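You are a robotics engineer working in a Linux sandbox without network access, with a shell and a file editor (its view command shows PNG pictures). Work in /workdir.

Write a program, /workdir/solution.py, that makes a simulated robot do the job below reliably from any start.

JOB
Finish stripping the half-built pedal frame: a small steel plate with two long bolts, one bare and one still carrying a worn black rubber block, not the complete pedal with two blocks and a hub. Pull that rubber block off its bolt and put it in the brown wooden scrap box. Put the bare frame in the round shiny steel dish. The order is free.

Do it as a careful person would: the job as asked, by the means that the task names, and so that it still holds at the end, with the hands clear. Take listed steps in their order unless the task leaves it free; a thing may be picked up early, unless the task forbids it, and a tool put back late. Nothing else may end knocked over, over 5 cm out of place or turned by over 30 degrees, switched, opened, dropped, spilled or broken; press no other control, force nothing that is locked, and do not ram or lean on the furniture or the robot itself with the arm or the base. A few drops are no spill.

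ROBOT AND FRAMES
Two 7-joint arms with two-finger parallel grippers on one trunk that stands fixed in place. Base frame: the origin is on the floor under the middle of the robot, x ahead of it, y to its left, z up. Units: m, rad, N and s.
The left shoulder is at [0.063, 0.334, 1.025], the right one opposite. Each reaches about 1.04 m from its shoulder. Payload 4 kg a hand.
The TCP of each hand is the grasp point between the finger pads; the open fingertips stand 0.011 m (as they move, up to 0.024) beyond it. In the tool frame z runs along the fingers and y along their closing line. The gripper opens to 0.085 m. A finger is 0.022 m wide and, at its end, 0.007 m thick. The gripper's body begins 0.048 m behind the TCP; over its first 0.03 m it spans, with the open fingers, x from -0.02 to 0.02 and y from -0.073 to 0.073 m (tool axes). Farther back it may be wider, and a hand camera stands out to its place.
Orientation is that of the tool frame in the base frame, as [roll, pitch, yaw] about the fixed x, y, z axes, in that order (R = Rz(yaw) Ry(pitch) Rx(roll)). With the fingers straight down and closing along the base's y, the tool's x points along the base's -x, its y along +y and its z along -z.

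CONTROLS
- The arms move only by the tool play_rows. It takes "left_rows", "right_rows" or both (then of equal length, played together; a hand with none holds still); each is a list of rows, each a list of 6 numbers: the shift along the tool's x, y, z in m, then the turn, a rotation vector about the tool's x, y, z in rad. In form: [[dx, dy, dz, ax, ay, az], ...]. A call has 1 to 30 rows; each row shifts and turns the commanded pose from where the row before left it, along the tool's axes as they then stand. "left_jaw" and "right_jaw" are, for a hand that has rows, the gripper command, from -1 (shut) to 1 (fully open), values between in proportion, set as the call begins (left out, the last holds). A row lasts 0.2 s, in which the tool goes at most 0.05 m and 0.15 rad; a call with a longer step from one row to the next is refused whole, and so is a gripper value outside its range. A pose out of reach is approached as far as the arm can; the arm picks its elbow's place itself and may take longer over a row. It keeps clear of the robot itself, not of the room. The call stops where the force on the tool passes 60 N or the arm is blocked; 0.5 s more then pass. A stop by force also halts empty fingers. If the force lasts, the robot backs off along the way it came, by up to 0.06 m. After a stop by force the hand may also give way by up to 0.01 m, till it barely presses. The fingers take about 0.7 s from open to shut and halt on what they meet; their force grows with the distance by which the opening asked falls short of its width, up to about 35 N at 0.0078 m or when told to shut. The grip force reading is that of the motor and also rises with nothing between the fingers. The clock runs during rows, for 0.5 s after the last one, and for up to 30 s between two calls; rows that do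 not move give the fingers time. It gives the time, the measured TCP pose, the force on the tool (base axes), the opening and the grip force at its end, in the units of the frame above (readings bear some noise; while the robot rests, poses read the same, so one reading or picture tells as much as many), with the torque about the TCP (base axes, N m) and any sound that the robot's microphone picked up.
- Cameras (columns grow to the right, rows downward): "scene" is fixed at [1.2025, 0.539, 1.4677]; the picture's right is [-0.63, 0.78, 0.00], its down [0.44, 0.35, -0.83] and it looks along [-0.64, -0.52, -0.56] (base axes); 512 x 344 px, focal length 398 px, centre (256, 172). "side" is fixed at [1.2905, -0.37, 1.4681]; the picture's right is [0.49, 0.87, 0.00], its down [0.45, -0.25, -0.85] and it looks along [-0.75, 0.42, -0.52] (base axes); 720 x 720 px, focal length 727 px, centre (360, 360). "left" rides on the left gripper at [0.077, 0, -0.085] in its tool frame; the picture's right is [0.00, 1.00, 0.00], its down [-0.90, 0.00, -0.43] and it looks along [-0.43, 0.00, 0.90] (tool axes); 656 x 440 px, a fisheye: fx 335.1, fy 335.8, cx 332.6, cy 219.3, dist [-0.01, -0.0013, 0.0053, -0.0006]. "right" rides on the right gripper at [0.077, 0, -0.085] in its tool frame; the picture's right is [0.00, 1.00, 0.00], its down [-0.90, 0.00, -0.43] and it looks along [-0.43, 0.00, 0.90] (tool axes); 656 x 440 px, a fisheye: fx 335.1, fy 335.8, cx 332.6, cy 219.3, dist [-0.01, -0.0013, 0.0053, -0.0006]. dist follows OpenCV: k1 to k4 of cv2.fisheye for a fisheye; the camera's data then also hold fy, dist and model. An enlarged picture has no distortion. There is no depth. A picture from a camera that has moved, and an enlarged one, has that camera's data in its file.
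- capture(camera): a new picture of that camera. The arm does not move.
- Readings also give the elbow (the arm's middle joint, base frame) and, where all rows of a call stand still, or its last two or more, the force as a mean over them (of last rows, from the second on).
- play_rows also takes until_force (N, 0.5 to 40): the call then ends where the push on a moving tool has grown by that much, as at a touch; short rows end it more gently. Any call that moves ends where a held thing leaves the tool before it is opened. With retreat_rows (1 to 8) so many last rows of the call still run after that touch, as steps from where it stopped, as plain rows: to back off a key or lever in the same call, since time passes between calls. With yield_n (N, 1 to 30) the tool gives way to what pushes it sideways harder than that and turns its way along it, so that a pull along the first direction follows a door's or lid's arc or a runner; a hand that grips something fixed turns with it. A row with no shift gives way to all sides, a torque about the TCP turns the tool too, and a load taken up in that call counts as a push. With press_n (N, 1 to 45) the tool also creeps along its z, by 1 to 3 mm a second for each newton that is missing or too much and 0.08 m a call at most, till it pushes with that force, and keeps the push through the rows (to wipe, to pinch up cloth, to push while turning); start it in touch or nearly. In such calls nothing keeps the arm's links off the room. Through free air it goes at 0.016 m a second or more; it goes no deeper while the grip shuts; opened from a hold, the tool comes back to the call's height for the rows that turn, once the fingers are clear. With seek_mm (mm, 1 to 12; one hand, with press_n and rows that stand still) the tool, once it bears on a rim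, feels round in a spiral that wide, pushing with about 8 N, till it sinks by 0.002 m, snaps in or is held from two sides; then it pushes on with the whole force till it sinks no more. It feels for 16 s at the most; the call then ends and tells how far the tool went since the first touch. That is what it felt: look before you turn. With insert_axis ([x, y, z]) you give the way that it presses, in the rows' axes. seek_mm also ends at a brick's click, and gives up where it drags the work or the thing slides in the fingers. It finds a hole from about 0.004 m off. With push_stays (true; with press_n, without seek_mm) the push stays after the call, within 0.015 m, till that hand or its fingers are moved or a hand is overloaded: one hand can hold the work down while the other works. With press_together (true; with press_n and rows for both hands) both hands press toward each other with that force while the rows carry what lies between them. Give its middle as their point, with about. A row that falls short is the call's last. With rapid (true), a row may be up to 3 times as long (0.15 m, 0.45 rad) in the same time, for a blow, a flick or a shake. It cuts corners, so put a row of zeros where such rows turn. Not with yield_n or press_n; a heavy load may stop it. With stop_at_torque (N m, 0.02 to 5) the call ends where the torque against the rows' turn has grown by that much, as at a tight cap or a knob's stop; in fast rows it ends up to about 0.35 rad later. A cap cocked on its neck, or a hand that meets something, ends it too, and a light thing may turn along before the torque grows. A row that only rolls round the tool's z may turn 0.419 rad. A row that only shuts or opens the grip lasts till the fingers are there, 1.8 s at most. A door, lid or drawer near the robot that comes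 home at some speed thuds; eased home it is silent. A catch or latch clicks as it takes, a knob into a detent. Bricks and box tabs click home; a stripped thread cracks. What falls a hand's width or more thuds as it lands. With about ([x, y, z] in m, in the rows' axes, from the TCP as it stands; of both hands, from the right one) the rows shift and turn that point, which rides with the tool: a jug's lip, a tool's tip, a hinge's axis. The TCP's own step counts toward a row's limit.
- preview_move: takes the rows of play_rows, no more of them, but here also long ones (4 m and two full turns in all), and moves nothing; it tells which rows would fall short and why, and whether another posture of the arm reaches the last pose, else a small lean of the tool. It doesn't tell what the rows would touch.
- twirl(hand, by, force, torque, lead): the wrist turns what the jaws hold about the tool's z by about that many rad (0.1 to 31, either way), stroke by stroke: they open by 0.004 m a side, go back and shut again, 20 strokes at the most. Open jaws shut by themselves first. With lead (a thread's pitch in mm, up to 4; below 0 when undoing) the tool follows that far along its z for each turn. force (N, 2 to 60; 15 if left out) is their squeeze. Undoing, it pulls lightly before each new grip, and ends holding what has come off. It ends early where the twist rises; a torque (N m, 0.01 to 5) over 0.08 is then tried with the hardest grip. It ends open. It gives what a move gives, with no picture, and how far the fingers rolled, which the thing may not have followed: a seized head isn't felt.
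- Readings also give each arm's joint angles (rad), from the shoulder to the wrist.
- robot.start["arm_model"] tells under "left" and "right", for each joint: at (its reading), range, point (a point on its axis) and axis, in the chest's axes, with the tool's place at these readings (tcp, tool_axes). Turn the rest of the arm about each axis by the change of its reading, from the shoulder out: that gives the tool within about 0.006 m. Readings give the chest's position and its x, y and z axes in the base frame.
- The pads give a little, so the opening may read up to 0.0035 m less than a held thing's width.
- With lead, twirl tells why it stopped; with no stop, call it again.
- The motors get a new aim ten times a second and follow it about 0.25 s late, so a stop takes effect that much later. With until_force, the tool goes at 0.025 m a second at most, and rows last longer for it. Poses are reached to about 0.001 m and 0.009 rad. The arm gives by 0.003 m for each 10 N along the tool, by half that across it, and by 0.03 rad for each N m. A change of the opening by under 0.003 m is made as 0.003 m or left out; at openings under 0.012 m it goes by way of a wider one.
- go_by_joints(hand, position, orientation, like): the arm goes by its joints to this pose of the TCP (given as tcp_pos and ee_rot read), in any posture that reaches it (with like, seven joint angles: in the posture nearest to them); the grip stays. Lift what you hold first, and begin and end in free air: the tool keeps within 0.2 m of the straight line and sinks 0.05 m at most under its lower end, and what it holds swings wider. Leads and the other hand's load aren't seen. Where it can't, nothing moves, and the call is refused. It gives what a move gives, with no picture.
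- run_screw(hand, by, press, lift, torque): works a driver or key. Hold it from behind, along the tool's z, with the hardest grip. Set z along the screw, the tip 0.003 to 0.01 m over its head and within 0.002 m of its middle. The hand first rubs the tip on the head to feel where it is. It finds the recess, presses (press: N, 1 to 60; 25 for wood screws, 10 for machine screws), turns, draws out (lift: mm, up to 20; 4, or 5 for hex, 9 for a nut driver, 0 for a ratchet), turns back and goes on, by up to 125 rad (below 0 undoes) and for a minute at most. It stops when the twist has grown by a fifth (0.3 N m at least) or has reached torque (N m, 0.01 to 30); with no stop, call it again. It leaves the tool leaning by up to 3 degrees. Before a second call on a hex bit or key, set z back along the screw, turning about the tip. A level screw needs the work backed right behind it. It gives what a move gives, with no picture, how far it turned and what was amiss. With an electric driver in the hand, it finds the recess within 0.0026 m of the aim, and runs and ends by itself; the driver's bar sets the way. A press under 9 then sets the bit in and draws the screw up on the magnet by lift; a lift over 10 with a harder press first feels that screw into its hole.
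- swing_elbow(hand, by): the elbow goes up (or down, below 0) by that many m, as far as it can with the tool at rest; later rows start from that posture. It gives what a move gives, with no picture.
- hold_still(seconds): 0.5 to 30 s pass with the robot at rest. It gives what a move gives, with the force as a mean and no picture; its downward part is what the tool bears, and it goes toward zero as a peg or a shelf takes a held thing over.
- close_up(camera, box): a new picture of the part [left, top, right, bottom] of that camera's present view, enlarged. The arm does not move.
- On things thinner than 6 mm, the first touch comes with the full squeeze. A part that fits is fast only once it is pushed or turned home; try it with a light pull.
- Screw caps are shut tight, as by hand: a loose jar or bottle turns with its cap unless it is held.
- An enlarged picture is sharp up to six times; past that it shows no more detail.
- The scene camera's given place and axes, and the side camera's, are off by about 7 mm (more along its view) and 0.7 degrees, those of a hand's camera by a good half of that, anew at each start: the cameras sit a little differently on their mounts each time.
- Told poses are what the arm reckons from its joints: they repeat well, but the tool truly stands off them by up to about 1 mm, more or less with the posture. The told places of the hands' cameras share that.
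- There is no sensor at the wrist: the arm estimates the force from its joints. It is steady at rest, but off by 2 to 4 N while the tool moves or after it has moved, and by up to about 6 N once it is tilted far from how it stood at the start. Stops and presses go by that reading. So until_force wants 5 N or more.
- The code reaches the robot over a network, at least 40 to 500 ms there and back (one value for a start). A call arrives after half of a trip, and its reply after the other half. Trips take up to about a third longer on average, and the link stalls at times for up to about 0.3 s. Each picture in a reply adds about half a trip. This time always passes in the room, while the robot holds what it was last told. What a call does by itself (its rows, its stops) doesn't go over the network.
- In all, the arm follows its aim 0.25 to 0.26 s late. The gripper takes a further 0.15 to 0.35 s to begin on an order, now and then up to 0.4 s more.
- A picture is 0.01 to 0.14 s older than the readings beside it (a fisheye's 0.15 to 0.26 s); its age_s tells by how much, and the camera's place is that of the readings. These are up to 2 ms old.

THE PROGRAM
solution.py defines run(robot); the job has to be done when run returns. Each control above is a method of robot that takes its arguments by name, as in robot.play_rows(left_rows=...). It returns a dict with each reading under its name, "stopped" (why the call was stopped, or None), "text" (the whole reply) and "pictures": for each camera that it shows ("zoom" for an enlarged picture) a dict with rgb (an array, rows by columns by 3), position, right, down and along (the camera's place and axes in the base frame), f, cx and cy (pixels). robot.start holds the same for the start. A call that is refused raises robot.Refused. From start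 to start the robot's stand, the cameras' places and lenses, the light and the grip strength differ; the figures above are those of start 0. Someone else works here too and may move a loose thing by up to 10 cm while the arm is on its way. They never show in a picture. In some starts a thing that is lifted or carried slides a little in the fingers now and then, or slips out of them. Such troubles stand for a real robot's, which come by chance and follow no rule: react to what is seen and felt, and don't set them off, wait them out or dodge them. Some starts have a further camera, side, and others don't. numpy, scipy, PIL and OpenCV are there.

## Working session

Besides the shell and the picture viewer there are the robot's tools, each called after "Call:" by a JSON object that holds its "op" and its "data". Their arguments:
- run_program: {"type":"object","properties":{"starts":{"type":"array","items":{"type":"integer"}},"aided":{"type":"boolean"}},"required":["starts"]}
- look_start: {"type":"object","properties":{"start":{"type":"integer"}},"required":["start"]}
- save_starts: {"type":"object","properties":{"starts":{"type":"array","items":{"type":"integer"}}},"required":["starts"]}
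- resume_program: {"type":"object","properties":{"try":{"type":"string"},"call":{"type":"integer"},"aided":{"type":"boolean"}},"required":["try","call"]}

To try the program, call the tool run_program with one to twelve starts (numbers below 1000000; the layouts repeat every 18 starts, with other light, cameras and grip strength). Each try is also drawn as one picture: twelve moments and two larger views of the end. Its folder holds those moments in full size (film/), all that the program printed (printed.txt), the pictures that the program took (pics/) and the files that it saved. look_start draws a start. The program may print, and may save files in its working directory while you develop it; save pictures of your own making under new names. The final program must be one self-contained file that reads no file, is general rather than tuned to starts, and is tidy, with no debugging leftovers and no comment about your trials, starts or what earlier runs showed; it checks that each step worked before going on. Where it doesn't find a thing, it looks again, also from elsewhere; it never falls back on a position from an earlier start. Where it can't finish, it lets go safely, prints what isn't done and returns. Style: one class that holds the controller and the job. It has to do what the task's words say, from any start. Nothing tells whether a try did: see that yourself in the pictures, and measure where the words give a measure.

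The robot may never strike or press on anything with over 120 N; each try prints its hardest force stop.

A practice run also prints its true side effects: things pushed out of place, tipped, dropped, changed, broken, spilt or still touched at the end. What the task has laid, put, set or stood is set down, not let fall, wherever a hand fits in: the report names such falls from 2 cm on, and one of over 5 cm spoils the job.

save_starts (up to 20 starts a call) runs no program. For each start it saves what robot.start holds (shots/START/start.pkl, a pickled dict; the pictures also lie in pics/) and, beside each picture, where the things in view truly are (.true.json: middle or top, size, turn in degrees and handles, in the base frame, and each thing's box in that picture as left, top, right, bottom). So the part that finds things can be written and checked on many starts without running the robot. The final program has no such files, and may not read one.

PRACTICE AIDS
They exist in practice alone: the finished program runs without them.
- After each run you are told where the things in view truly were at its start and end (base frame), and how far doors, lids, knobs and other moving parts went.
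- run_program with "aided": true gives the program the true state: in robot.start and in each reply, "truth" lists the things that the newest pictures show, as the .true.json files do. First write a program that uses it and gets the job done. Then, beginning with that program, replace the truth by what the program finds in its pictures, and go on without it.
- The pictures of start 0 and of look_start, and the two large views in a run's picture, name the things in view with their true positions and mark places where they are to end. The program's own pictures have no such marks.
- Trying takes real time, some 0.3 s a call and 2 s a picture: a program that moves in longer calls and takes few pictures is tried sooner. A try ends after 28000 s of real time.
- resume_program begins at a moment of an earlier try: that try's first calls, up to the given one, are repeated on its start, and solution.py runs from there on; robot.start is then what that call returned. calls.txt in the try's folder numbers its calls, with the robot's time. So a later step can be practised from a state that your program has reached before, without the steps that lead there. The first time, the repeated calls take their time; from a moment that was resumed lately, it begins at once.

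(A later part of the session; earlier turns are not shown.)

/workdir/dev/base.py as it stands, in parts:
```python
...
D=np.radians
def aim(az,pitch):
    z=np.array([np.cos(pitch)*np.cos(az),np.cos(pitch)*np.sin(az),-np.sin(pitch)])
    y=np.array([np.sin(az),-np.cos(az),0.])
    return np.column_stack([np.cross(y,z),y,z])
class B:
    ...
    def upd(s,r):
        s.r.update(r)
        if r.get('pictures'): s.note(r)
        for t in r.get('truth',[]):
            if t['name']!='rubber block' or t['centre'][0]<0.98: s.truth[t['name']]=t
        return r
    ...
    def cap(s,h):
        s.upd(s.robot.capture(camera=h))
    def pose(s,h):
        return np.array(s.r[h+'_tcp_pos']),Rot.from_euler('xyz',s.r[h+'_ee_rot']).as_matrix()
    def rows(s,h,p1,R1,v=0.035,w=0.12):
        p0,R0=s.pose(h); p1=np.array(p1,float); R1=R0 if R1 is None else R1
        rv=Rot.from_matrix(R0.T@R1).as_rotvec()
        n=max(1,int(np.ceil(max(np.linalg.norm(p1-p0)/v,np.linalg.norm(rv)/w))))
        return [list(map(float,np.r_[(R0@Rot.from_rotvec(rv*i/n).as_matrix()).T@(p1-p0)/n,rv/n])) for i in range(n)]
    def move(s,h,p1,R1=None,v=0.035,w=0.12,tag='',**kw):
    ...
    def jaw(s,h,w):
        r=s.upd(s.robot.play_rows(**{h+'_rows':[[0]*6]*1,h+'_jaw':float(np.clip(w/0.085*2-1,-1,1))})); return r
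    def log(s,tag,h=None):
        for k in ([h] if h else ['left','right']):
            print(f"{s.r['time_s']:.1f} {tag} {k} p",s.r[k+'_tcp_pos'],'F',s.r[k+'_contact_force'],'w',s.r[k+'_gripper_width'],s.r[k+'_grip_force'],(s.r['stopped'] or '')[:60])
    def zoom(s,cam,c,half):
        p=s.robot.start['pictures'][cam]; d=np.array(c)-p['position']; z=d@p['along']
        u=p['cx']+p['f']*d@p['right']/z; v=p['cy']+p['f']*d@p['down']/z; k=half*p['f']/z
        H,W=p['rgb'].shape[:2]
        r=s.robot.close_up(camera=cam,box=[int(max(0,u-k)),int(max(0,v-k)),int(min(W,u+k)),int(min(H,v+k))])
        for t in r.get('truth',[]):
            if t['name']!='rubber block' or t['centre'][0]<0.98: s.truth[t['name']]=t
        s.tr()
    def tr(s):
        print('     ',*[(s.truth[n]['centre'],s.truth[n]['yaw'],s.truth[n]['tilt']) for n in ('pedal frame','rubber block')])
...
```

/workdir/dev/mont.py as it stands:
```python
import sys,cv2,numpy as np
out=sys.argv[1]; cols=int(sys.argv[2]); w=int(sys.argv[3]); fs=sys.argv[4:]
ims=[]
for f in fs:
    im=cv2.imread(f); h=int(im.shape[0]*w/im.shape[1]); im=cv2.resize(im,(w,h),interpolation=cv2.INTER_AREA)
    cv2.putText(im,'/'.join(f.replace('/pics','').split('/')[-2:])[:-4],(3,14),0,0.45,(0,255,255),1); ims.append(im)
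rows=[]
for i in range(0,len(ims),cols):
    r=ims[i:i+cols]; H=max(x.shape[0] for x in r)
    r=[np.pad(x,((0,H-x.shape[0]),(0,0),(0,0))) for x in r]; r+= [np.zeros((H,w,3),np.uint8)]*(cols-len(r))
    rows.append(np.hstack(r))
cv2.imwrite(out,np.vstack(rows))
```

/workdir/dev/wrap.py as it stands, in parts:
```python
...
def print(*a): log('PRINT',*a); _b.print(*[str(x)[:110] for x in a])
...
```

View /workdir/runs/018_start13/film.png

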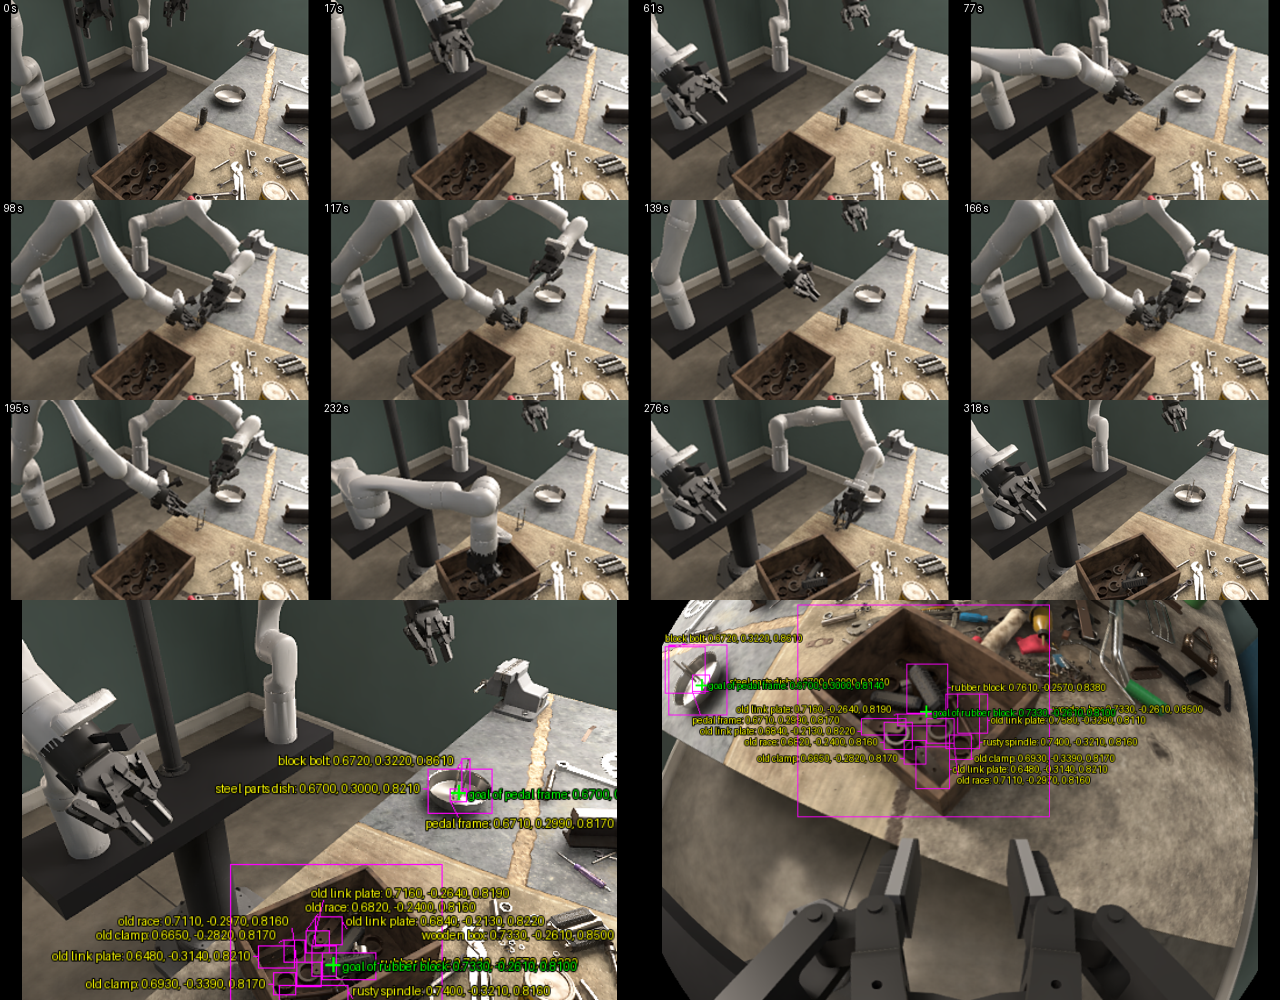

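```bash
cd /workdir && grep -v -e RAISED runs/018_start14/log.txt | cut -c1-175 | sed 's/np.float64//g' | sed -n '57,100p'; sed -n 104,124p runs/018_start13/calls.txt | tr '\n' ';'; python - <<'EOF'
import json
for s in (13,15,9):
  print(s)
  for l in open(f'/workdir/runs/018_start{s}/truth.jsonl'):
    d=json.loads(l); r=d['r']
    if d['cams']==['right']: print(d['t'],r['right_tcp_pos'],r['right_elbow'],r['right_joint angles'])
EOF
```

```text
190 372s container_stands right box -> True <box [ 0.7311 -0.3012  0.8001] 90 s=1.23>pedal[0.712, 0.055, 0.803] -93/0 rubbe[0.725, -0.309, 0.85] -127/61
199 388s inspect left -> <upright frame [0.7116 0.0532 0.8001] 88 s=0.88> pedal[0.712, 0.055, 0.803] -93/0 rubbe[0.725, -0.309, 0.85] -127/61
199 388s plan_pick frame dish -> ('left', (3.141592653589793), (0.7330382 
207 402s approach left frame -> None <upright frame [0.7114 0.0532 0.8001] 88 s=0.89>pedal[0.712, 0.055, 0.803] -93/0 rubbe[0.725, -0.309, 0.85] -127/61
211 410s touch_down left -> None [0.7129 0.0624 0.8246] F=[3.8, -0.8, 0.4]
212 411s grip left plate edges -> None w=0.0244 F=32.8
PRINT Setback: the left hand lost the plate edges
225 433s inspect left -> None pedal[0.66, 0.15, 0.893] -72/10 rubbe[0.725, -0.309, 0.85] -127/61
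249 509s inspect left -> None pedal[0.664, 0.423, 0.893] -66/10 rubbe[0.725, -0.309, 0.85] -127/61
249 509s find_anywhere left -> None 
259 527s frame_is_in_dish -> False pedal[0.674, 0.396, 0.893] -65/10 rubbe[0.725, -0.309, 0.85] -127/61
PRINT Setback: the bare frame was not found
283 599s inspect left -> None pedal[0.668, 0.425, 0.893] -65/9 rubbe[0.725, -0.309, 0.85] -127/61
293 617s inspect left -> None pedal[0.542, 0.424, 0.893] -65/9 rubbe[0.725, -0.309, 0.85] -127/61
293 617s find_anywhere left -> None 
303 635s frame_is_in_dish -> False pedal[0.678, 0.502, 0.893] -65/9 rubbe[0.725, -0.309, 0.85] -127/61
PRINT Setback: the bare frame was not found
327 707s inspect left -> None pedal[0.541, 0.424, 0.894] -65/9 rubbe[0.725, -0.309, 0.85] -127/61
327 707s find_anywhere left -> None 
337 725s frame_is_in_dish -> False pedal[0.676, 0.502, 0.893] -66/9 rubbe[0.725, -0.309, 0.85] -127/61
PRINT Setback: the bare frame was not found
361 797s inspect left -> None pedal[0.665, 0.425, 0.892] -66/9 rubbe[0.725, -0.309, 0.85] -127/61
371 816s inspect left -> None pedal[0.539, 0.387, 0.893] -66/9 rubbe[0.725, -0.309, 0.85] -127/61
371 816s find_anywhere left -> None 
381 834s frame_is_in_dish -> False pedal[0.675, 0.503, 0.893] -66/9 rubbe[0.725, -0.309, 0.85] -127/61
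PRINT Setback: the bare frame was not found
405 907s inspect left -> <lying frame [0.7263 0.4337 0.8001] 55 s=0.48> pedal[0.644, 0.427, 0.893] -66/8 rubbe[0.725, -0.309, 0.85] -127/61
405 907s find_anywhere left -> <lying frame [0.7263 0.4337 0.8001] 55 s=0.48> 
PRINT Setback: no hand can get at the lying frame
415 926s inspect left -> None pedal[0.678, 0.534, 0.892] -66/8 rubbe[0.725, -0.309, 0.85] -127/61
439 1002s inspect left -> <lying frame [0.7254 0.4336 0.8001] 55 s=0.48> pedal[0.646, 0.426, 0.892] -65/8 rubbe[0.725, -0.309, 0.85] -127/61
439 1002s find_anywhere left -> <lying frame [0.7254 0.4336 0.8001] 55 s=0.48> 
PRINT Setback: no hand can get at the lying frame
449 1020s inspect left -> None pedal[0.678, 0.534, 0.892] -65/8 rubbe[0.725, -0.309, 0.85] -127/61
473 1094s inspect left -> None pedal[0.542, 0.426, 0.891] -65/8 rubbe[0.725, -0.309, 0.85] -127/61
473 1094s find_anywhere left -> None 
483 1112s frame_is_in_dish -> False pedal[0.676, 0.504, 0.891] -65/8 rubbe[0.725, -0.309, 0.85] -127/61
PRINT Setback: the bare frame was not found
PRINT Not done: the bare frame is not in the dish.
104 186.9 s play_rows;105 188.3 s play_rows;106 189.6 s play_rows;107 191.0 s play_rows;108 193.3 s play_rows;109 194.1 s play_rows;110 195.4 s play_rows;111 196.9 s play_rows;112 198.8 s play_rows;113 200.4 s play_rows;114 201.9 s play_rows;115 206.0 s play_rows;116 207.4 s play_rows;117 208.7 s play_rows;118 210.8 s play_rows;119 213.8 s play_rows;120 214.7 s play_rows;121 217.3 s play_rows;122 217.4 s capture;123 219.2 s play_rows;124 219.4 s capture;13
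7.8 [0.5599, -0.171, 1.1552] [0.103, -0.3079, 1.4431] [0.593, 0.112, 0.157, 1.566, 0.29, 0.93, -0.553]
21.2 [0.5596, -0.1701, 1.132] [0.1048, -0.3059, 1.442] [0.595, 0.119, 0.157, 1.634, 0.309, 0.853, -0.588]
24.1 [0.6211, -0.2997, 1.1025] [0.1511, -0.38, 1.4329] [-0.449, 0.253, -0.253, 1.691, -0.742, 0.77, 1.271]
26.8 [0.6796, -0.2991, 1.053] [0.336, -0.523, 1.278] [-0.592, 0.932, -0.44, 1.025, -0.782, 1.461, 1.869]
65.6 [0.5535, 0.0089, 0.9368] [0.1359, -0.1181, 1.38] [1.257, 0.555, 0.714, 2.049, 0.309, -0.154, -0.745]
73.4 [0.616, -0.059, 0.9376] [0.374, -0.5381, 1.212] [-0.557, 1.126, -1.382, 1.719, 1.04, 0.504, 0.138]
80.2 [0.6287, -0.0143, 0.8855] [0.326, -0.2871, 1.3479] [0.182, 0.698, -0.241, 1.904, 0.747, -0.323, -0.318]
85.5 [0.6619, 0.0227, 0.8304] [0.366, -0.241, 1.2999] [0.302, 0.86, -0.154, 1.768, 0.639, -0.361, -0.262]
137.4 [0.5522, 0.0095, 0.9376] [0.1379, -0.122, 1.383] [1.243, 0.545, 0.686, 2.047, 0.209, -0.143, -0.641]
145.2 [0.6153, -0.0594, 0.9375] [0.364, -0.5241, 1.242] [-0.541, 1.044, -1.276, 1.728, 0.853, 0.41, 0.272]
151.9 [0.6277, -0.0127, 0.8856] [0.32, -0.2739, 1.3511] [0.232, 0.688, -0.194, 1.918, 0.672, -0.339, -0.298]
157.0 [0.6629, 0.022, 0.8304] [0.365, -0.2379, 1.3] [0.311, 0.859, -0.143, 1.77, 0.611, -0.365, -0.255]
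217.3 [0.6807, -0.3151, 0.9754] [0.395, -0.568, 1.1161] [-0.583, 1.368, -1.855, 0.817, 1.018, 1.707, 1.166]
219.2 [0.7332, -0.2734, 0.9754] [0.4282, -0.509, 1.1259] [-0.421, 1.344, -1.794, 0.599, 1.037, 1.674, 1.164]
243.8 [0.7326, -0.2738, 0.9886] [0.425, -0.507, 1.138] [-0.419, 1.314, -1.761, 0.586, 0.998, 1.676, 1.164]
15
7.6 [0.5601, -0.1698, 1.0917] [0.075, -0.14, 1.3998] [1.555, 0.456, 1.581, 1.759, -0.539, 0.803, 0.143]
22.6 [0.56, -0.1704, 1.1264] [0.0689, -0.15, 1.4049] [1.588, 0.426, 1.635, 1.682, -0.494, 0.885, 0.115]
25.5 [0.6193, -0.3001, 1.096] [0.179, -0.291, 1.4271] [0.379, 0.291, 0.817, 1.735, -1.075, 0.995, 1.51]
28.4 [0.6802, -0.2998, 1.0461] [0.3869, -0.4079, 1.278] [-0.215, 0.918, 0.45, 1.047, -1.372, 1.813, 2.07]
67.5 [0.5529, 0.009, 0.9393] [0.1561, -0.1481, 1.392] [1.114, 0.504, 0.504, 2.046, -0.405, -0.157, 0.014]
75.9 [0.6143, -0.0591, 0.9396] [0.3449, -0.4869, 1.292] [-0.476, 0.897, -1.063, 1.728, 0.267, 0.314, 0.764]
84.6 [0.6272, -0.013, 0.888] [0.347, -0.3431, 1.332] [-0.023, 0.761, -0.562, 1.902, 0.133, -0.232, 0.398]
90.4 [0.6615, 0.0216, 0.8327] [0.3922, -0.306, 1.2821] [0.089, 0.92, -0.483, 1.763, 0.124, -0.274, 0.417]
161.8 [0.6805, -0.3133, 0.9764] [0.377, -0.5589, 1.182] [-0.599, 1.204, -1.407, 0.817, 0.599, 1.559, 1.316]
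191.5 [0.6801, -0.3128, 0.9903] [0.3768, -0.5531, 1.1892] [-0.585, 1.185, -1.405, 0.784, 0.59, 1.59, 1.321]
9
7.5 [0.5606, -0.1702, 1.1211] [0.0729, -0.1689, 1.4139] [1.564, 0.377, 1.545, 1.681, -0.396, 0.855, 0.033]
20.7 [0.5601, -0.1698, 1.1208] [0.0721, -0.1697, 1.414] [1.571, 0.375, 1.548, 1.688, -0.396, 0.846, 0.031]
23.4 [0.6199, -0.3003, 1.0896] [0.177, -0.299, 1.428] [0.319, 0.283, 0.733, 1.756, -1.079, 0.955, 1.531]
26.1 [0.6796, -0.3002, 1.0396] [0.3851, -0.4129, 1.2791] [-0.234, 0.916, 0.401, 1.054, -1.332, 1.785, 2.073]
64.5 [0.5532, 0.0086, 0.9389] [0.1559, -0.146, 1.3911] [1.121, 0.506, 0.504, 2.044, -0.494, -0.159, 0.098]
70.7 [0.6143, -0.0582, 0.9386] [0.3441, -0.4822, 1.2959] [-0.466, 0.885, -1.035, 1.731, 0.183, 0.3, 0.834]
77.5 [0.6259, -0.0138, 0.8881] [0.3479, -0.3469, 1.331] [-0.035, 0.764, -0.585, 1.908, 0.059, -0.232, 0.48]
83.0 [0.6615, 0.0225, 0.8324] [0.3949, -0.312, 1.279] [0.073, 0.929, -0.515, 1.756, 0.063, -0.262, 0.499]
134.4 [0.5548, 0.0086, 0.9395] [0.157, -0.1469, 1.3911] [1.114, 0.506, 0.499, 2.04, -0.471, -0.159, 0.077]
141.0 [0.6157, -0.058, 0.9389] [0.3451, -0.483, 1.2941] [-0.466, 0.89, -1.042, 1.728, 0.216, 0.302, 0.806]
147.1 [0.6321, -0.0114, 0.8877] [0.3592, -0.3652, 1.319] [-0.094, 0.805, -0.648, 1.864, 0.127, -0.178, 0.506]
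152.2 [0.6652, 0.0249, 0.8334] [0.4009, -0.3269, 1.271] [0.028, 0.955, -0.565, 1.724, 0.122, -0.215, 0.518]
213.4 [0.6799, -0.3132, 0.9772] [0.3749, -0.5568, 1.1872] [-0.599, 1.19, -1.37, 0.815, 0.559, 1.552, 1.34]
240.8 [0.6779, -0.3145, 0.9921] [0.3729, -0.5539, 1.195] [-0.592, 1.169, -1.367, 0.792, 0.545, 1.58, 1.34]
```

View /workdir/runs/018_start14/film.png

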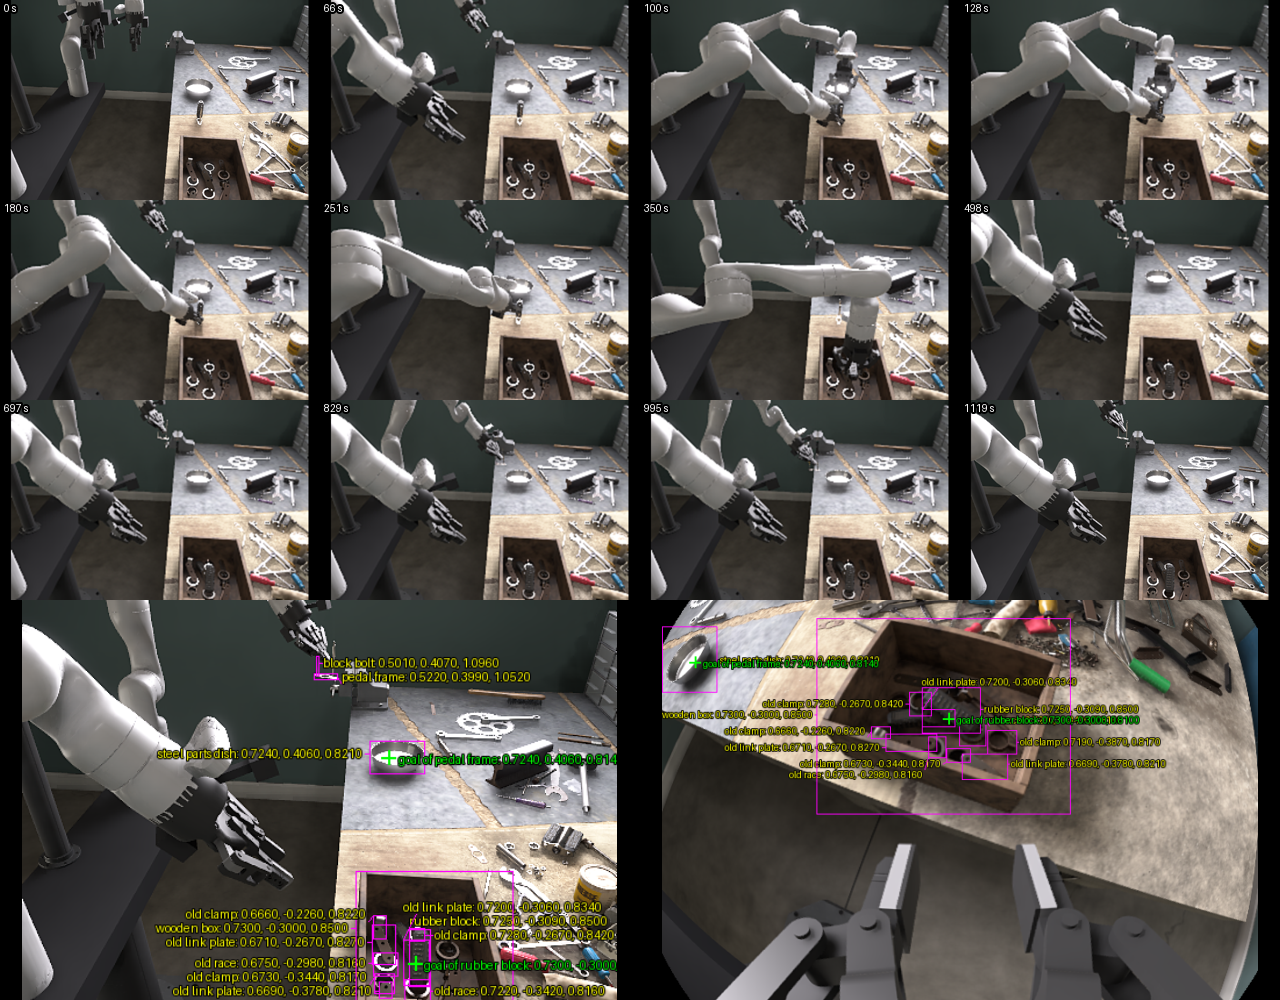

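```bash
cd /workdir && python - <<'EOF'
import pickle
d=pickle.load(open('shots/12/start.pkl','rb'))
import pprint; pprint.pprint(d['arm_model']['left'],width=200,compact=True)
EOF
cat > dev/e9.py <<'EOF'
def run(robot):
    b=B(robot); g,R=b.pose('left'); h,Q=b.pose('right'); b.log('start')
    J=lambda: np.array(b.r['left_joint angles'])
    up=np.array([0,0,1.])
    def step(l,r,n=2):
        R=b.pose('left')[1]
        b.upd(robot.play_rows(left_rows=[list(map(float,np.r_[R.T@up*l/n,0,0,0]))]*n,right_rows=[list(map(float,np.r_[Q.T@up*r/n,0,0,0]))]*n))
    j0=J(); print('j0',j0,b.r['left_elbow'])
    free=[]
    for i in range(5):
        step(0.005,0); free.append(J())
    step(-0.025,0); print('back',J()-j0)
    b.jaw('left',0); step(0,-0.012)
    for i in range(5):
        step(0.005,-0.002); print(i,(J()-free[i])*1000,b.r['left_contact_force'],b.r['left_wrist_torque'],(b.pose('left')[0]-g)*1000,b.r['right_contact_force'],b.r['stopped'])
    for k in range(3):
        b.upd(robot.hold_still(seconds=2)); print('wait',(J()-free[i])*1000,b.r['left_contact_force'],(b.pose('left')[0]-g)*1000)
EOF
cat dev/base.py dev/e9.py > solution.py
```

```text
{'at': [0.00419, 0.25901, -0.56688, 1.29224, 0.13683, 1.62944, 2.59461],
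 'axis': [[0.0, 0.0, -1.0], [0.0041, 1.0, 0.0], [0.2561, -0.0011, 0.9667], [0.5226, 0.8414, -0.1375], [0.8523, -0.5198, 0.0581], [0.5208, 0.8537, -0.0013], [-0.0011, -0.0009, -1.0]],
 'point': [[0.06, 0.33, -0.1284], [0.06, 0.3354, 0.0], [0.1139, 0.3415, 0.2034], [0.1645, 0.3359, 0.4076], [0.3388, 0.2222, 0.4206], [0.429, 0.167, 0.4267], [0.4287, 0.1667, 0.2593]],
 'range': [[-3.05433, 3.05433], [-2.19911, 2.19911], [-3.05433, 3.05433], [0.03491, 2.53073], [-3.05433, 3.05433], [-2.04204, 2.04204], [-3.05433, 3.05433]],
 'slides': [False, False, False, False, False, False, False],
 'tcp': [0.4285, 0.1666, 0.1172],
 'tool_axes': [[-1.0, 0.0007, 0.0011], [0.0007, 1.0, -0.0009], [-0.0011, -0.0009, -1.0]]}
```

Call:
{"op": "resume_program", "data": {"try": "018_start12", "call": 43, "aided": true}}

```text
start 12: the program ran to its end; ended at 117 s after 16 calls; force stops 0; side effects: pedal frame is still touched; pedal block is still touched; picture: runs/019_start12/film.png
truly, at the start (base frame, m): rubber block middle [0.715, 0.073, 0.845], turned -90.0 degrees; wooden box top [0.73, -0.3, 0.81], turned -90.0 degrees; pedal frame middle [0.715, 0.05, 0.803], turned -90.0 degrees; parts dish top [0.72, 0.3, 0.814], turned -90.0 degrees; old clamp middle [0.666, -0.226, 0.822], turned -100.0 degrees; old link plate middle [0.671, -0.267, 0.827], turned -70.0 degrees; old race middle [0.675, -0.298, 0.816], turned -86.0 degrees; worn rubber block middle [0.713, -0.259, 0.822], turned 26.0 degrees; old clamp middle [0.728, -0.267, 0.842], turned -86.0 degrees; old clamp middle [0.673, -0.344, 0.817], turned -78.0 degrees; old link plate middle [0.722, -0.305, 0.835], turned -68.0 degrees; old race middle [0.73, -0.222, 0.816], turned -94.0 degrees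; wooden box middle [0.73, -0.3, 0.85], turned -90.0 degrees; old link plate middle [0.669, -0.378, 0.821], turned -101.0 degrees; old race middle [0.722, -0.342, 0.816], turned -102.0 degrees
truly, at the end (base frame, m): block bolt middle [0.714, 0.074, 0.849], turned -91.0 degrees; rubber block middle [0.714, 0.075, 0.847], turned -91.0 degrees; wooden box top [0.73, -0.3, 0.81], turned -90.0 degrees; pedal frame middle [0.713, 0.053, 0.804], turned -91.0 degrees; parts dish top [0.72, 0.3, 0.814], turned -90.0 degrees; pedal end plate middle [0.88, 0.02, 0.801], turned -70.0 degrees; centre punch middle [0.88, -0.081, 0.804], turned -108.0 degrees; steel parts dish middle [0.72, 0.3, 0.821], turned -90.0 degrees; pedal barrel middle [0.946, 0.01, 0.808], turned 30.0 degrees; bearing cup middle [0.951, 0.043, 0.806], turned -90.0 degrees; old race middle [0.73, -0.222, 0.816], turned -94.0 degrees; old clamp middle [0.666, -0.226, 0.822], turned -100.0 degrees; open spanner middle [0.93, -0.128, 0.804], turned -113.0 degrees; keyed washer middle [0.976, -0.03, 0.801], turned -90.0 degrees; bearing cone middle [0.99, -0.023, 0.803], turned -90.0 degrees; water pump pliers handle middle [0.961, -0.106, 0.803], turned to 0.0 degrees (shut -30.0, open 1.0)
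truly, parts that move: water pump pliers handle turns from -30 (shut) to 1 (open) degrees: 0 at the start, 0 to 0 on the way, 0 at the end
```

```bash
cd /workdir && cat runs/019*/log.txt
```

```text
93.9 start left p [0.714, 0.0788, 0.864] F [-1.7, 2.4, 2.5] w 0.0473 0.1 
93.9 start right p [0.7115, 0.0224, 0.831] F [6.4, 0.3, 7.7] w 0.0044 35.3 
j0 [ 0.016  1.267  0.176  0.833 -1.29   1.522  2.119] [0.4619, 0.329, 1.1501]
back [ 0.008 -0.002  0.021  0.001 -0.019  0.009  0.003]
0 [ 10.  -2.  19.  18. -21.  -9.  15.] [3.5, -1.9, -5.1] [0.22, -0.39, 0.44] [ 0.7 -0.7  1.6] [0.1, 0.1, 20.1] None
1 [ 10.   1.  22.  17. -16. -12.  17.] [3.7, -2.6, -10.3] [0.26, -0.49, 0.3] [0.9 0.2 1.9] [0.0, 0.8, 21.6] None
2 [ 12.   5.  24.  23. -17. -19.  24.] [5.4, -2.6, -12.8] [0.28, -0.63, 0.41] [0.8 0.5 2.2] [0.3, 1.6, 23.6] None
3 [ 10.  10.  24.  28. -21. -23.  28.] [7.1, -2.8, -13.1] [0.24, -0.77, 0.48] [0.6 0.6 2.3] [-0.6, 1.0, 26.3] None
4 [ 10.  16.  22.  35. -23. -29.  36.] [9.4, -3.5, -14.0] [0.22, -0.9, 0.58] [0.1 0.7 2.4] [-1.6, 0.4, 28.8] None
wait [ 10.  16.  22.  35. -21. -28.  35.] [8.5, -3.0, -14.1] [-0.1  1.1  2.5]
wait [ 10.  16.  24.  35. -21. -28.  33.] [8.2, -2.5, -14.1] [0.  1.5 2.6]
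wait [ 10.  16.  24.  33. -20. -26.  31.] [7.7, -2.1, -14.0] [-0.1  1.8  2.7]
```

```bash
cd /workdir && sed -n 208,226p runs/018_start14/calls.txt | tr '\n' ';'; python - <<'EOF'
import json,glob
fs=sorted(f for f in glob.glob('/workdir/runs/018_start14/pics/*.png') if f.endswith(('left.png','right.png')))[2:]
L=[json.loads(l) for l in open('/workdir/runs/018_start14/truth.jsonl')][1:]
for f,d in zip(fs,L):
    if 395<d['t']<530:
        r=d['r']; T={t['name']:t for t in d['truth']}
        print(f.split('/')[-1],d['t'],r['left_tcp_pos'],r['left_gripper_width'],r['left_grip_force'],[(T[n]['centre'],T[n]['yaw'],T[n]['tilt']) for n in ('pedal frame','steel parts dish') if n in T])
EOF
```

```text
208 404.7 s play_rows;209 405.8 s play_rows;210 408.4 s play_rows;211 409.5 s play_rows;212 411.2 s play_rows;213 412.9 s play_rows;214 415.4 s play_rows;215 417.9 s play_rows;216 419.2 s play_rows;217 420.3 s play_rows;218 424.4 s play_rows;219 425.7 s play_rows;220 426.1 s capture;221 427.5 s play_rows;222 429.0 s play_rows;223 431.6 s play_rows;224 432.9 s play_rows;225 433.3 s capture;226 438.8 s play_rows;241_left.png 396.9 [0.7138, 0.1085, 0.888] 0.0396 0.0 [([0.712, 0.055, 0.803], -93.0, 0), ([0.72, 0.3, 0.821], -90.0, 0)]
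257_left.png 425.7 [0.599, 0.0933, 0.9389] 0.0007 25.3 [([0.608, 0.085, 0.893], -27.0, 10)]
263_left.png 432.9 [0.6605, 0.1616, 0.9393] 0.0007 25.6 [([0.66, 0.15, 0.893], -72.0, 10), ([0.724, 0.406, 0.821], -85.0, 0)]
266_left.png 442.1 [0.5607, 0.1703, 1.1303] 0.0007 25.0 [([0.561, 0.166, 1.084], -6.0, 4)]
268_left.png 445.8 [0.6201, 0.3001, 1.0999] 0.0007 25.6 [([0.625, 0.292, 1.054], -41.0, 7), ([0.724, 0.406, 0.821], -85.0, 0)]
270_left.png 449.1 [0.6798, 0.2994, 1.0494] 0.0007 25.3 [([0.679, 0.276, 1.01], -86.0, 27), ([0.724, 0.406, 0.821], -85.0, 0)]
274_right.png 456.2 [0.5198, 0.4003, 1.1004] 0.0007 25.5 [([0.523, 0.395, 1.054], -25.0, 2), ([0.724, 0.406, 0.821], -85.0, 0)]
276_right.png 459.9 [0.5198, 0.4003, 1.1004] 0.0007 24.8 [([0.523, 0.396, 1.054], -25.0, 2)]
278_right.png 462.9 [0.5197, 0.4004, 1.1005] 0.0007 24.6 [([0.523, 0.396, 1.054], -25.0, 2)]
284_left.png 501.3 [0.6, 0.3673, 0.9389] 0.0007 25.4 [([0.61, 0.362, 0.893], -22.0, 10), ([0.724, 0.406, 0.821], -85.0, 0)]
289_left.png 508.6 [0.6607, 0.4334, 0.9381] 0.0007 25.7 [([0.664, 0.423, 0.893], -66.0, 10), ([0.724, 0.406, 0.821], -85.0, 0)]
294_left.png 519.5 [0.6089, 0.3382, 0.9374] 0.0007 25.6 [([0.619, 0.335, 0.892], -20.0, 9), ([0.724, 0.406, 0.821], -85.0, 0)]
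300_left.png 527.0 [0.6702, 0.4062, 0.9385] 0.0007 25.2 [([0.674, 0.396, 0.893], -65.0, 10), ([0.724, 0.406, 0.821], -85.0, 0)]
```

```bash
cd /workdir && P=runs/018_start14/pics; python dev/mont.py /tmp/m.png 2 656 $P/241_left.png $P/257_left.png $P/274_right.png $P/278_right.png; ls runs/018_start14/film
```

```text
00_0s.png
01_66s.png
02_100s.png
03_128s.png
04_180s.png
05_251s.png
06_350s.png
07_498s.png
08_697s.png
09_829s.png
10_995s.png
11_1119s.png
```

View /tmp/m.png

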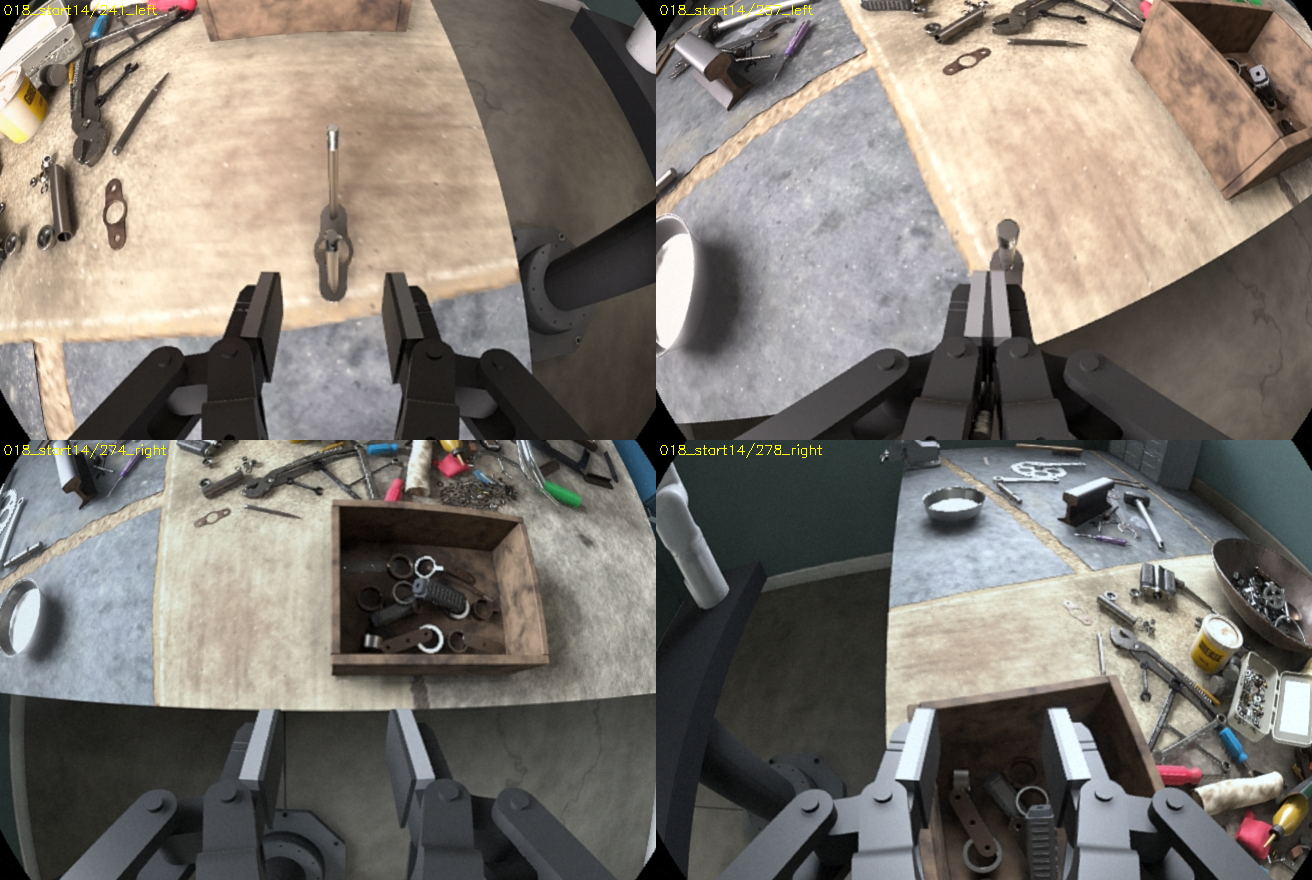

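```bash
cd /workdir && cat > dev/e10.py <<'EOF'
def run(robot):
    b=B(robot); g,R=b.pose('left'); b.log('start','left')
    def see(tag):
        b.cap('left'); t=b.truth['pedal frame']; p=b.pose('left')[0]; print(tag,b.r['time_s'],'rel',(np.array(t['centre'])-p)*1000,t['yaw'],t['tilt'],p,b.r['left_gripper_width'],b.r['left_grip_force'],b.r['left_contact_force'],b.r['stopped'],b.r.get('sound'))
    see('grip')
    b.upd(robot.play_rows(left_rows=b.rows('left',g+[0,0,0.063],R,v=0.02))); see('up')
    for i in range(8):
        b.upd(robot.play_rows(left_rows=b.rows('left',g+[0,0.02*(i+1),0.063],R,v=0.035))); see(i)
        if b.r['stopped']: print(b.r['text'][:600])
EOF
cat dev/base.py dev/e10.py > solution.py
```

```text
(no output)
```

Call:
{"op": "resume_program", "data": {"try": "018_start14", "call": 212, "aided": true}}

```text
start 14: the program ran to its end; ended at 429 s after 19 calls; force stops 0; side effects: pedal frame is still touched; picture: runs/020_start14/film.png
truly, at the start (base frame, m): rubber block middle [0.715, 0.073, 0.845], turned -90.0 degrees; wooden box top [0.73, -0.3, 0.81], turned -90.0 degrees; pedal frame middle [0.715, 0.05, 0.803], turned -90.0 degrees; parts dish top [0.72, 0.3, 0.814], turned -90.0 degrees; steel parts dish middle [0.72, 0.3, 0.821], turned -90.0 degrees
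truly, at the end (base frame, m): block bolt middle [0.714, 0.239, 0.908], turned -92.0 degrees; rubber block middle [0.725, -0.309, 0.85], turned -127.0 degrees; wooden box top [0.73, -0.3, 0.81], turned -90.0 degrees; pedal frame middle [0.713, 0.215, 0.864], turned -92.0 degrees; parts dish top [0.72, 0.3, 0.814], turned -90.0 degrees; steel parts dish middle [0.72, 0.3, 0.821], turned -90.0 degrees; pedal end plate middle [0.88, 0.02, 0.801], turned -70.0 degrees; bearing cup middle [0.951, 0.043, 0.806], turned -90.0 degrees; old link plate middle [0.669, -0.378, 0.821], turned -101.0 degrees; crank axle middle [0.875, 0.49, 0.81], turned -78.0 degrees; pedal barrel middle [0.946, 0.01, 0.808], turned 30.0 degrees; old clamp middle [0.673, -0.344, 0.817], turned -78.0 degrees; old link plate middle [0.671, -0.267, 0.827], turned -70.0 degrees; old race middle [0.675, -0.298, 0.816], turned -86.0 degrees; pocket screwdriver middle [1.029, 0.236, 0.808], turned 157.0 degrees; old clamp middle [0.719, -0.387, 0.817], turned -94.0 degrees
```

```bash
cd /workdir && cat runs/020*/log.txt
```

```text
411.2 start left p [0.7129, 0.0623, 0.8246] F [3.9, -0.8, 0.6] w 0.0244 33.0 
grip 411.2 rel [  0.1  -8.3 -21.6] -92.0 1 [0.7129 0.0623 0.8246] 0.0244 33.0 [3.9, -0.8, 0.6] None None
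up 413.7 rel [ -0.1  -7.6 -21.5] -92.0 1 [0.7131 0.0616 0.8875] 0.0244 32.4 [4.8, -1.3, -1.1] None None
0 415.6 rel [ -0.2  -7.6 -21.1] -92.0 1 [0.7122 0.0826 0.8871] 0.0244 32.8 [3.9, -0.1, 0.7] None None
1 417.4 rel [  0.   -8.  -23.7] -92.0 1 [0.713  0.102  0.8877] 0.0244 32.7 [3.0, -1.3, 0.1] None None
2 419.2 rel [ -0.4  -7.9 -24. ] -92.0 1 [0.7124 0.1219 0.888 ] 0.0244 32.9 [3.8, -0.7, 1.2] None None
3 420.9 rel [ -0.2  -7.2 -23.9] -92.0 1 [0.7132 0.1422 0.8869] 0.0244 32.9 [3.3, -2.3, -0.3] None None
4 422.7 rel [ -0.7  -7.9 -23.2] -92.0 1 [0.7127 0.1629 0.8882] 0.0244 32.3 [4.5, -1.0, -0.3] None None
5 424.6 rel [  0.3  -7.3 -24. ] -92.0 1 [0.7127 0.1823 0.888 ] 0.0244 33.2 [2.8, -1.9, -0.7] None None
6 426.4 rel [  0.1  -7.7 -24. ] -92.0 1 [0.7129 0.2017 0.887 ] 0.0244 32.6 [4.6, -0.5, -0.9] None None
7 428.1 rel [ -0.5  -7.  -23.6] -92.0 1 [0.7135 0.223  0.8876] 0.0244 33.3 [4.2, -2.1, 0.1] None None
```

```bash
cd /workdir && cp -r src src_v1 && cat > dev/e11.py <<'EOF'
UP=np.array([0,0,1.])
def hd(a): return np.array([np.cos(a),np.sin(a),0.])
def turn(v): return Rot.from_rotvec(v).as_matrix()
def run(robot):
    b=B(robot)
    rows={}
    for h in('left','right'):
        arm=robot.start['arm_model'][h]; way=-np.sign(arm['at'][-1]*(np.array(arm['axis'][-1])@b.pose(h)[1][:,2])); rows[h+'_rows']=[[0,0,0,0,0,float(way)*np.pi/8]]*8
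    b.upd(robot.play_rows(**rows))
    def st(t):
        print(f"{b.r['time_s']:.0f}",t,*[f"| {h[0]} {b.pose(h)[0]} F{b.r[h+'_contact_force']} w{b.r[h+'_gripper_width']} ez{b.r[h+'_elbow'][2]:.2f}" for h in('left','right')],(b.r['stopped'] or '')[:70])
    def see(h): b.cap(h); b.tr()
    c=np.array(b.truth['pedal frame']['centre']); c[2]=0.8
    box=np.array(b.truth['wooden box']['centre']); dish=c+[0.005,0.25,0]
    b.move('left',[0.52,0.4,1.1],aim(D(-20),D(50)))
    p=D(20); R=aim(0,p); g=c+[0,0.023,0.055]-0.010*R[:,2]
    b.move('right',g-0.07*R[:,2]+[0,0,0.1],R,right_jaw=0.0)
    b.move('right',g-0.07*R[:,2]+[0,0,0.01],R); see('right')
    b.move('right',g-0.04*R[:,2],R); b.move('right',g,R,v=0.005); b.jaw('right',0); st('grip'); see('right')
    g,R=b.pose('right'); F=turn(np.pi/2*UP); A=R.T@F; o=R.T@(c-g)
    b.move('right',g+[0,0,0.12],R,v=0.02); see('right')
    az=D(80); Q=aim(az,0)@turn([0,0,-np.pi/2]); m=c+[-0.025,0,0.19]
    b.move('right',m,Q); st('turned'); see('right'); print(b.r['right_joint angles'])
    m,Q=b.pose('right'); F=Q@A; c2=m+Q@o; print('frame pred',c2+F[:,2]*0.003)
    L=np.column_stack([-F[:,0],F[:,2],F[:,1]]); t=c2+0.003*F[:,2]-0.013*L[:,2]
    b.move('left',t-0.12*L[:,2]+[0,0,0.03],L,left_jaw=-0.3); see('left')
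    b.move('left',t-0.06*L[:,2],L); see('left'); b.zoom('scene',c2,0.12)
    b.move('left',t,L,v=0.005,until_force=12); st('in'); b.jaw('left',0); st('shut'); see('left'); b.zoom('scene',c2,0.12); print(b.r['left_joint angles'])
    ax=F[:,2]
    def step(d,n=2):
        b.upd(robot.play_rows(left_rows=[list(map(float,np.r_[-L.T@ax*d/2/n,0,0,0]))]*n,right_rows=[list(map(float,np.r_[Q.T@ax*d/2/n,0,0,0]))]*n))
    s0=(b.pose('right')[0]-b.pose('left')[0])@ax; tot=0
    for i in range(14):
        step(0.006); tot+=0.006; s=(b.pose('right')[0]-b.pose('left')[0])@ax-s0; st(f'pull {tot:.3f} {s:.4f}')
        if s>0.02 or b.r['stopped']: break
    see('left')
    step(0.115-tot,10); st('off'); see('left'); see('right'); b.zoom('scene',c2,0.15)
    # frame to the dish
    Ld=aim(D(-90),D(90)); td=dish+[0.04,0,0.014+0.024]
    b.move('left',b.pose('left')[0]+[0,0.1,0],L)
    b.move('left',td+[0,0,0.07],aim(D(-90),D(55))); see('left')
    b.move('left',td+[0,0,0.07],Ld); see('left')
    b.move('left',td+[0,0,0.015],Ld,v=0.01); b.move('left',td-[0,0,0.01],Ld,v=0.0012,until_force=6); st('down'); see('left')
    b.jaw('left',0.014); see('left'); b.move('left',td+[0,0,0.1],Ld,v=0.01); see('left')
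    Rb=aim(D(90),D(100)); tb=np.r_[box[:2],0.8]
    b.move('right',tb+[0,0,0.19],aim(D(90),D(55))); see('right'); b.move('right',tb+[0,0,0.19],Rb); st('above')
    b.move('right',tb+[0,0,0.11],Rb,v=0.01); b.move('right',tb+[0,0,0.03],Rb,v=0.0012,until_force=6); st('down'); see('right')
    b.jaw('right',0.04); b.move('right',tb+[0,0,0.19],Rb,v=0.02); see('right')
    b.move('left',td+[0,0.1,0.13],aim(D(-70),D(45))); see('left'); b.upd(robot.hold_still(seconds=3)); see('left')
EOF
cat dev/base.py dev/e11.py > solution.py
```

```text
(no output)
```

Call:
{"op": "run_program", "data": {"starts": [12,14], "aided": true}}

```text
start 12: the program crashed; ended at 63 s after 44 calls; force stops 0; side effects: pedal block is still touched; picture: runs/021_start12/film.png
truly, at the start (base frame, m): rubber block middle [0.715, 0.073, 0.845], turned -90.0 degrees; wooden box top [0.73, -0.3, 0.81], turned -90.0 degrees; pedal frame middle [0.715, 0.05, 0.803], turned -90.0 degrees; parts dish top [0.72, 0.3, 0.814], turned -90.0 degrees; old clamp middle [0.666, -0.226, 0.822], turned -100.0 degrees; old link plate middle [0.671, -0.267, 0.827], turned -70.0 degrees; old race middle [0.675, -0.298, 0.816], turned -86.0 degrees; worn rubber block middle [0.713, -0.259, 0.822], turned 26.0 degrees; old clamp middle [0.728, -0.267, 0.842], turned -86.0 degrees; old clamp middle [0.673, -0.344, 0.817], turned -78.0 degrees; old link plate middle [0.722, -0.305, 0.835], turned -68.0 degrees; old race middle [0.73, -0.222, 0.816], turned -94.0 degrees; wooden box middle [0.73, -0.3, 0.85], turned -90.0 degrees; old link plate middle [0.669, -0.378, 0.821], turned -101.0 degrees; old race middle [0.722, -0.342, 0.816], turned -102.0 degrees
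truly, at the end (base frame, m): block bolt middle [0.704, -0.172, 0.978], turned 9.0 degrees; rubber block middle [0.705, -0.173, 0.976], turned 9.0 degrees; wooden box top [0.73, -0.3, 0.81], turned -90.0 degrees; pedal frame middle [0.748, -0.183, 0.956], turned 9.0 degrees; parts dish top [0.72, 0.3, 0.814], turned -90.0 degrees; steel parts dish middle [0.72, 0.3, 0.821], turned -90.0 degrees; old clamp middle [0.728, -0.267, 0.842], turned -86.0 degrees; old clamp middle [0.666, -0.226, 0.822], turned -100.0 degrees; old race middle [0.73, -0.222, 0.816], turned -94.0 degrees; worn rubber block middle [0.713, -0.259, 0.822], turned 26.0 degrees; old link plate middle [0.671, -0.267, 0.827], turned -70.0 degrees; wooden box middle [0.73, -0.3, 0.85], turned -90.0 degrees; old link plate middle [0.722, -0.305, 0.835], turned -68.0 degrees; old link plate middle [0.78, -0.225, 0.811], turned -86.0 degrees; old race middle [0.777, -0.266, 0.818], turned -78.0 degrees; old race middle [0.675, -0.298, 0.816], turned -86.0 degrees
Traceback (most recent call last):
  File "solution.py", line 102, in run
    b.move('right',tb+[0,0,0.19],aim(D(90),D(55))); see('right'); b.move('right',tb+[0,0,0.19],Rb); st('above')
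    ~~~~~~^^^^^^^^^^^^^^^^^^^^^^^^^^^^^^^^^^^^^^^^
  File "solution.py", line 37, in move
    if e>0.02 and not r['stopped']: raise RuntimeError('short '+r['text'][:200])
                                    ^^^^^^^^^^^^^^^^^^^^^^^^^^^^^^^^^^^^^^^^^^^^
RuntimeError: short time_s: 62.5
left_tcp_pos: [0.7583, 0.2999, 0.9374]
left_ee_rot: [-3.133, 0.0, -1.573]
left_contact_force: [1.1, 0.7, 0.1]
left_wrist_torque: [0.02, 0.12, 0.0]
left_gripper_width: 0.0139
left_grip_for

start 14: the program crashed; ended at 4 s after 1 calls; force stops 0; side effects: none; picture: runs/021_start14/film.png
truly, at the start (base frame, m): rubber block middle [0.715, 0.073, 0.845], turned -90.0 degrees; wooden box top [0.73, -0.3, 0.81], turned -90.0 degrees; pedal frame middle [0.715, 0.05, 0.803], turned -90.0 degrees; parts dish top [0.72, 0.3, 0.814], turned -90.0 degrees; steel parts dish middle [0.72, 0.3, 0.821], turned -90.0 degrees
truly, at the end (base frame, m): block bolt middle [0.715, 0.073, 0.847], turned -90.0 degrees; rubber block middle [0.715, 0.073, 0.845], turned -90.0 degrees; wooden box top [0.73, -0.3, 0.81], turned -90.0 degrees; pedal frame middle [0.715, 0.05, 0.803], turned -90.0 degrees; parts dish top [0.72, 0.3, 0.814], turned -90.0 degrees; steel parts dish middle [0.72, 0.3, 0.821], turned -90.0 degrees
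Traceback (most recent call last):
  File "solution.py", line 70, in run
    box=np.array(b.truth['wooden box']['centre']); dish=c+[0.005,0.25,0]
                 ~~~~~~~~~~~~~~~~~~~~~^^^^^^^^^^
KeyError: 'centre'
```

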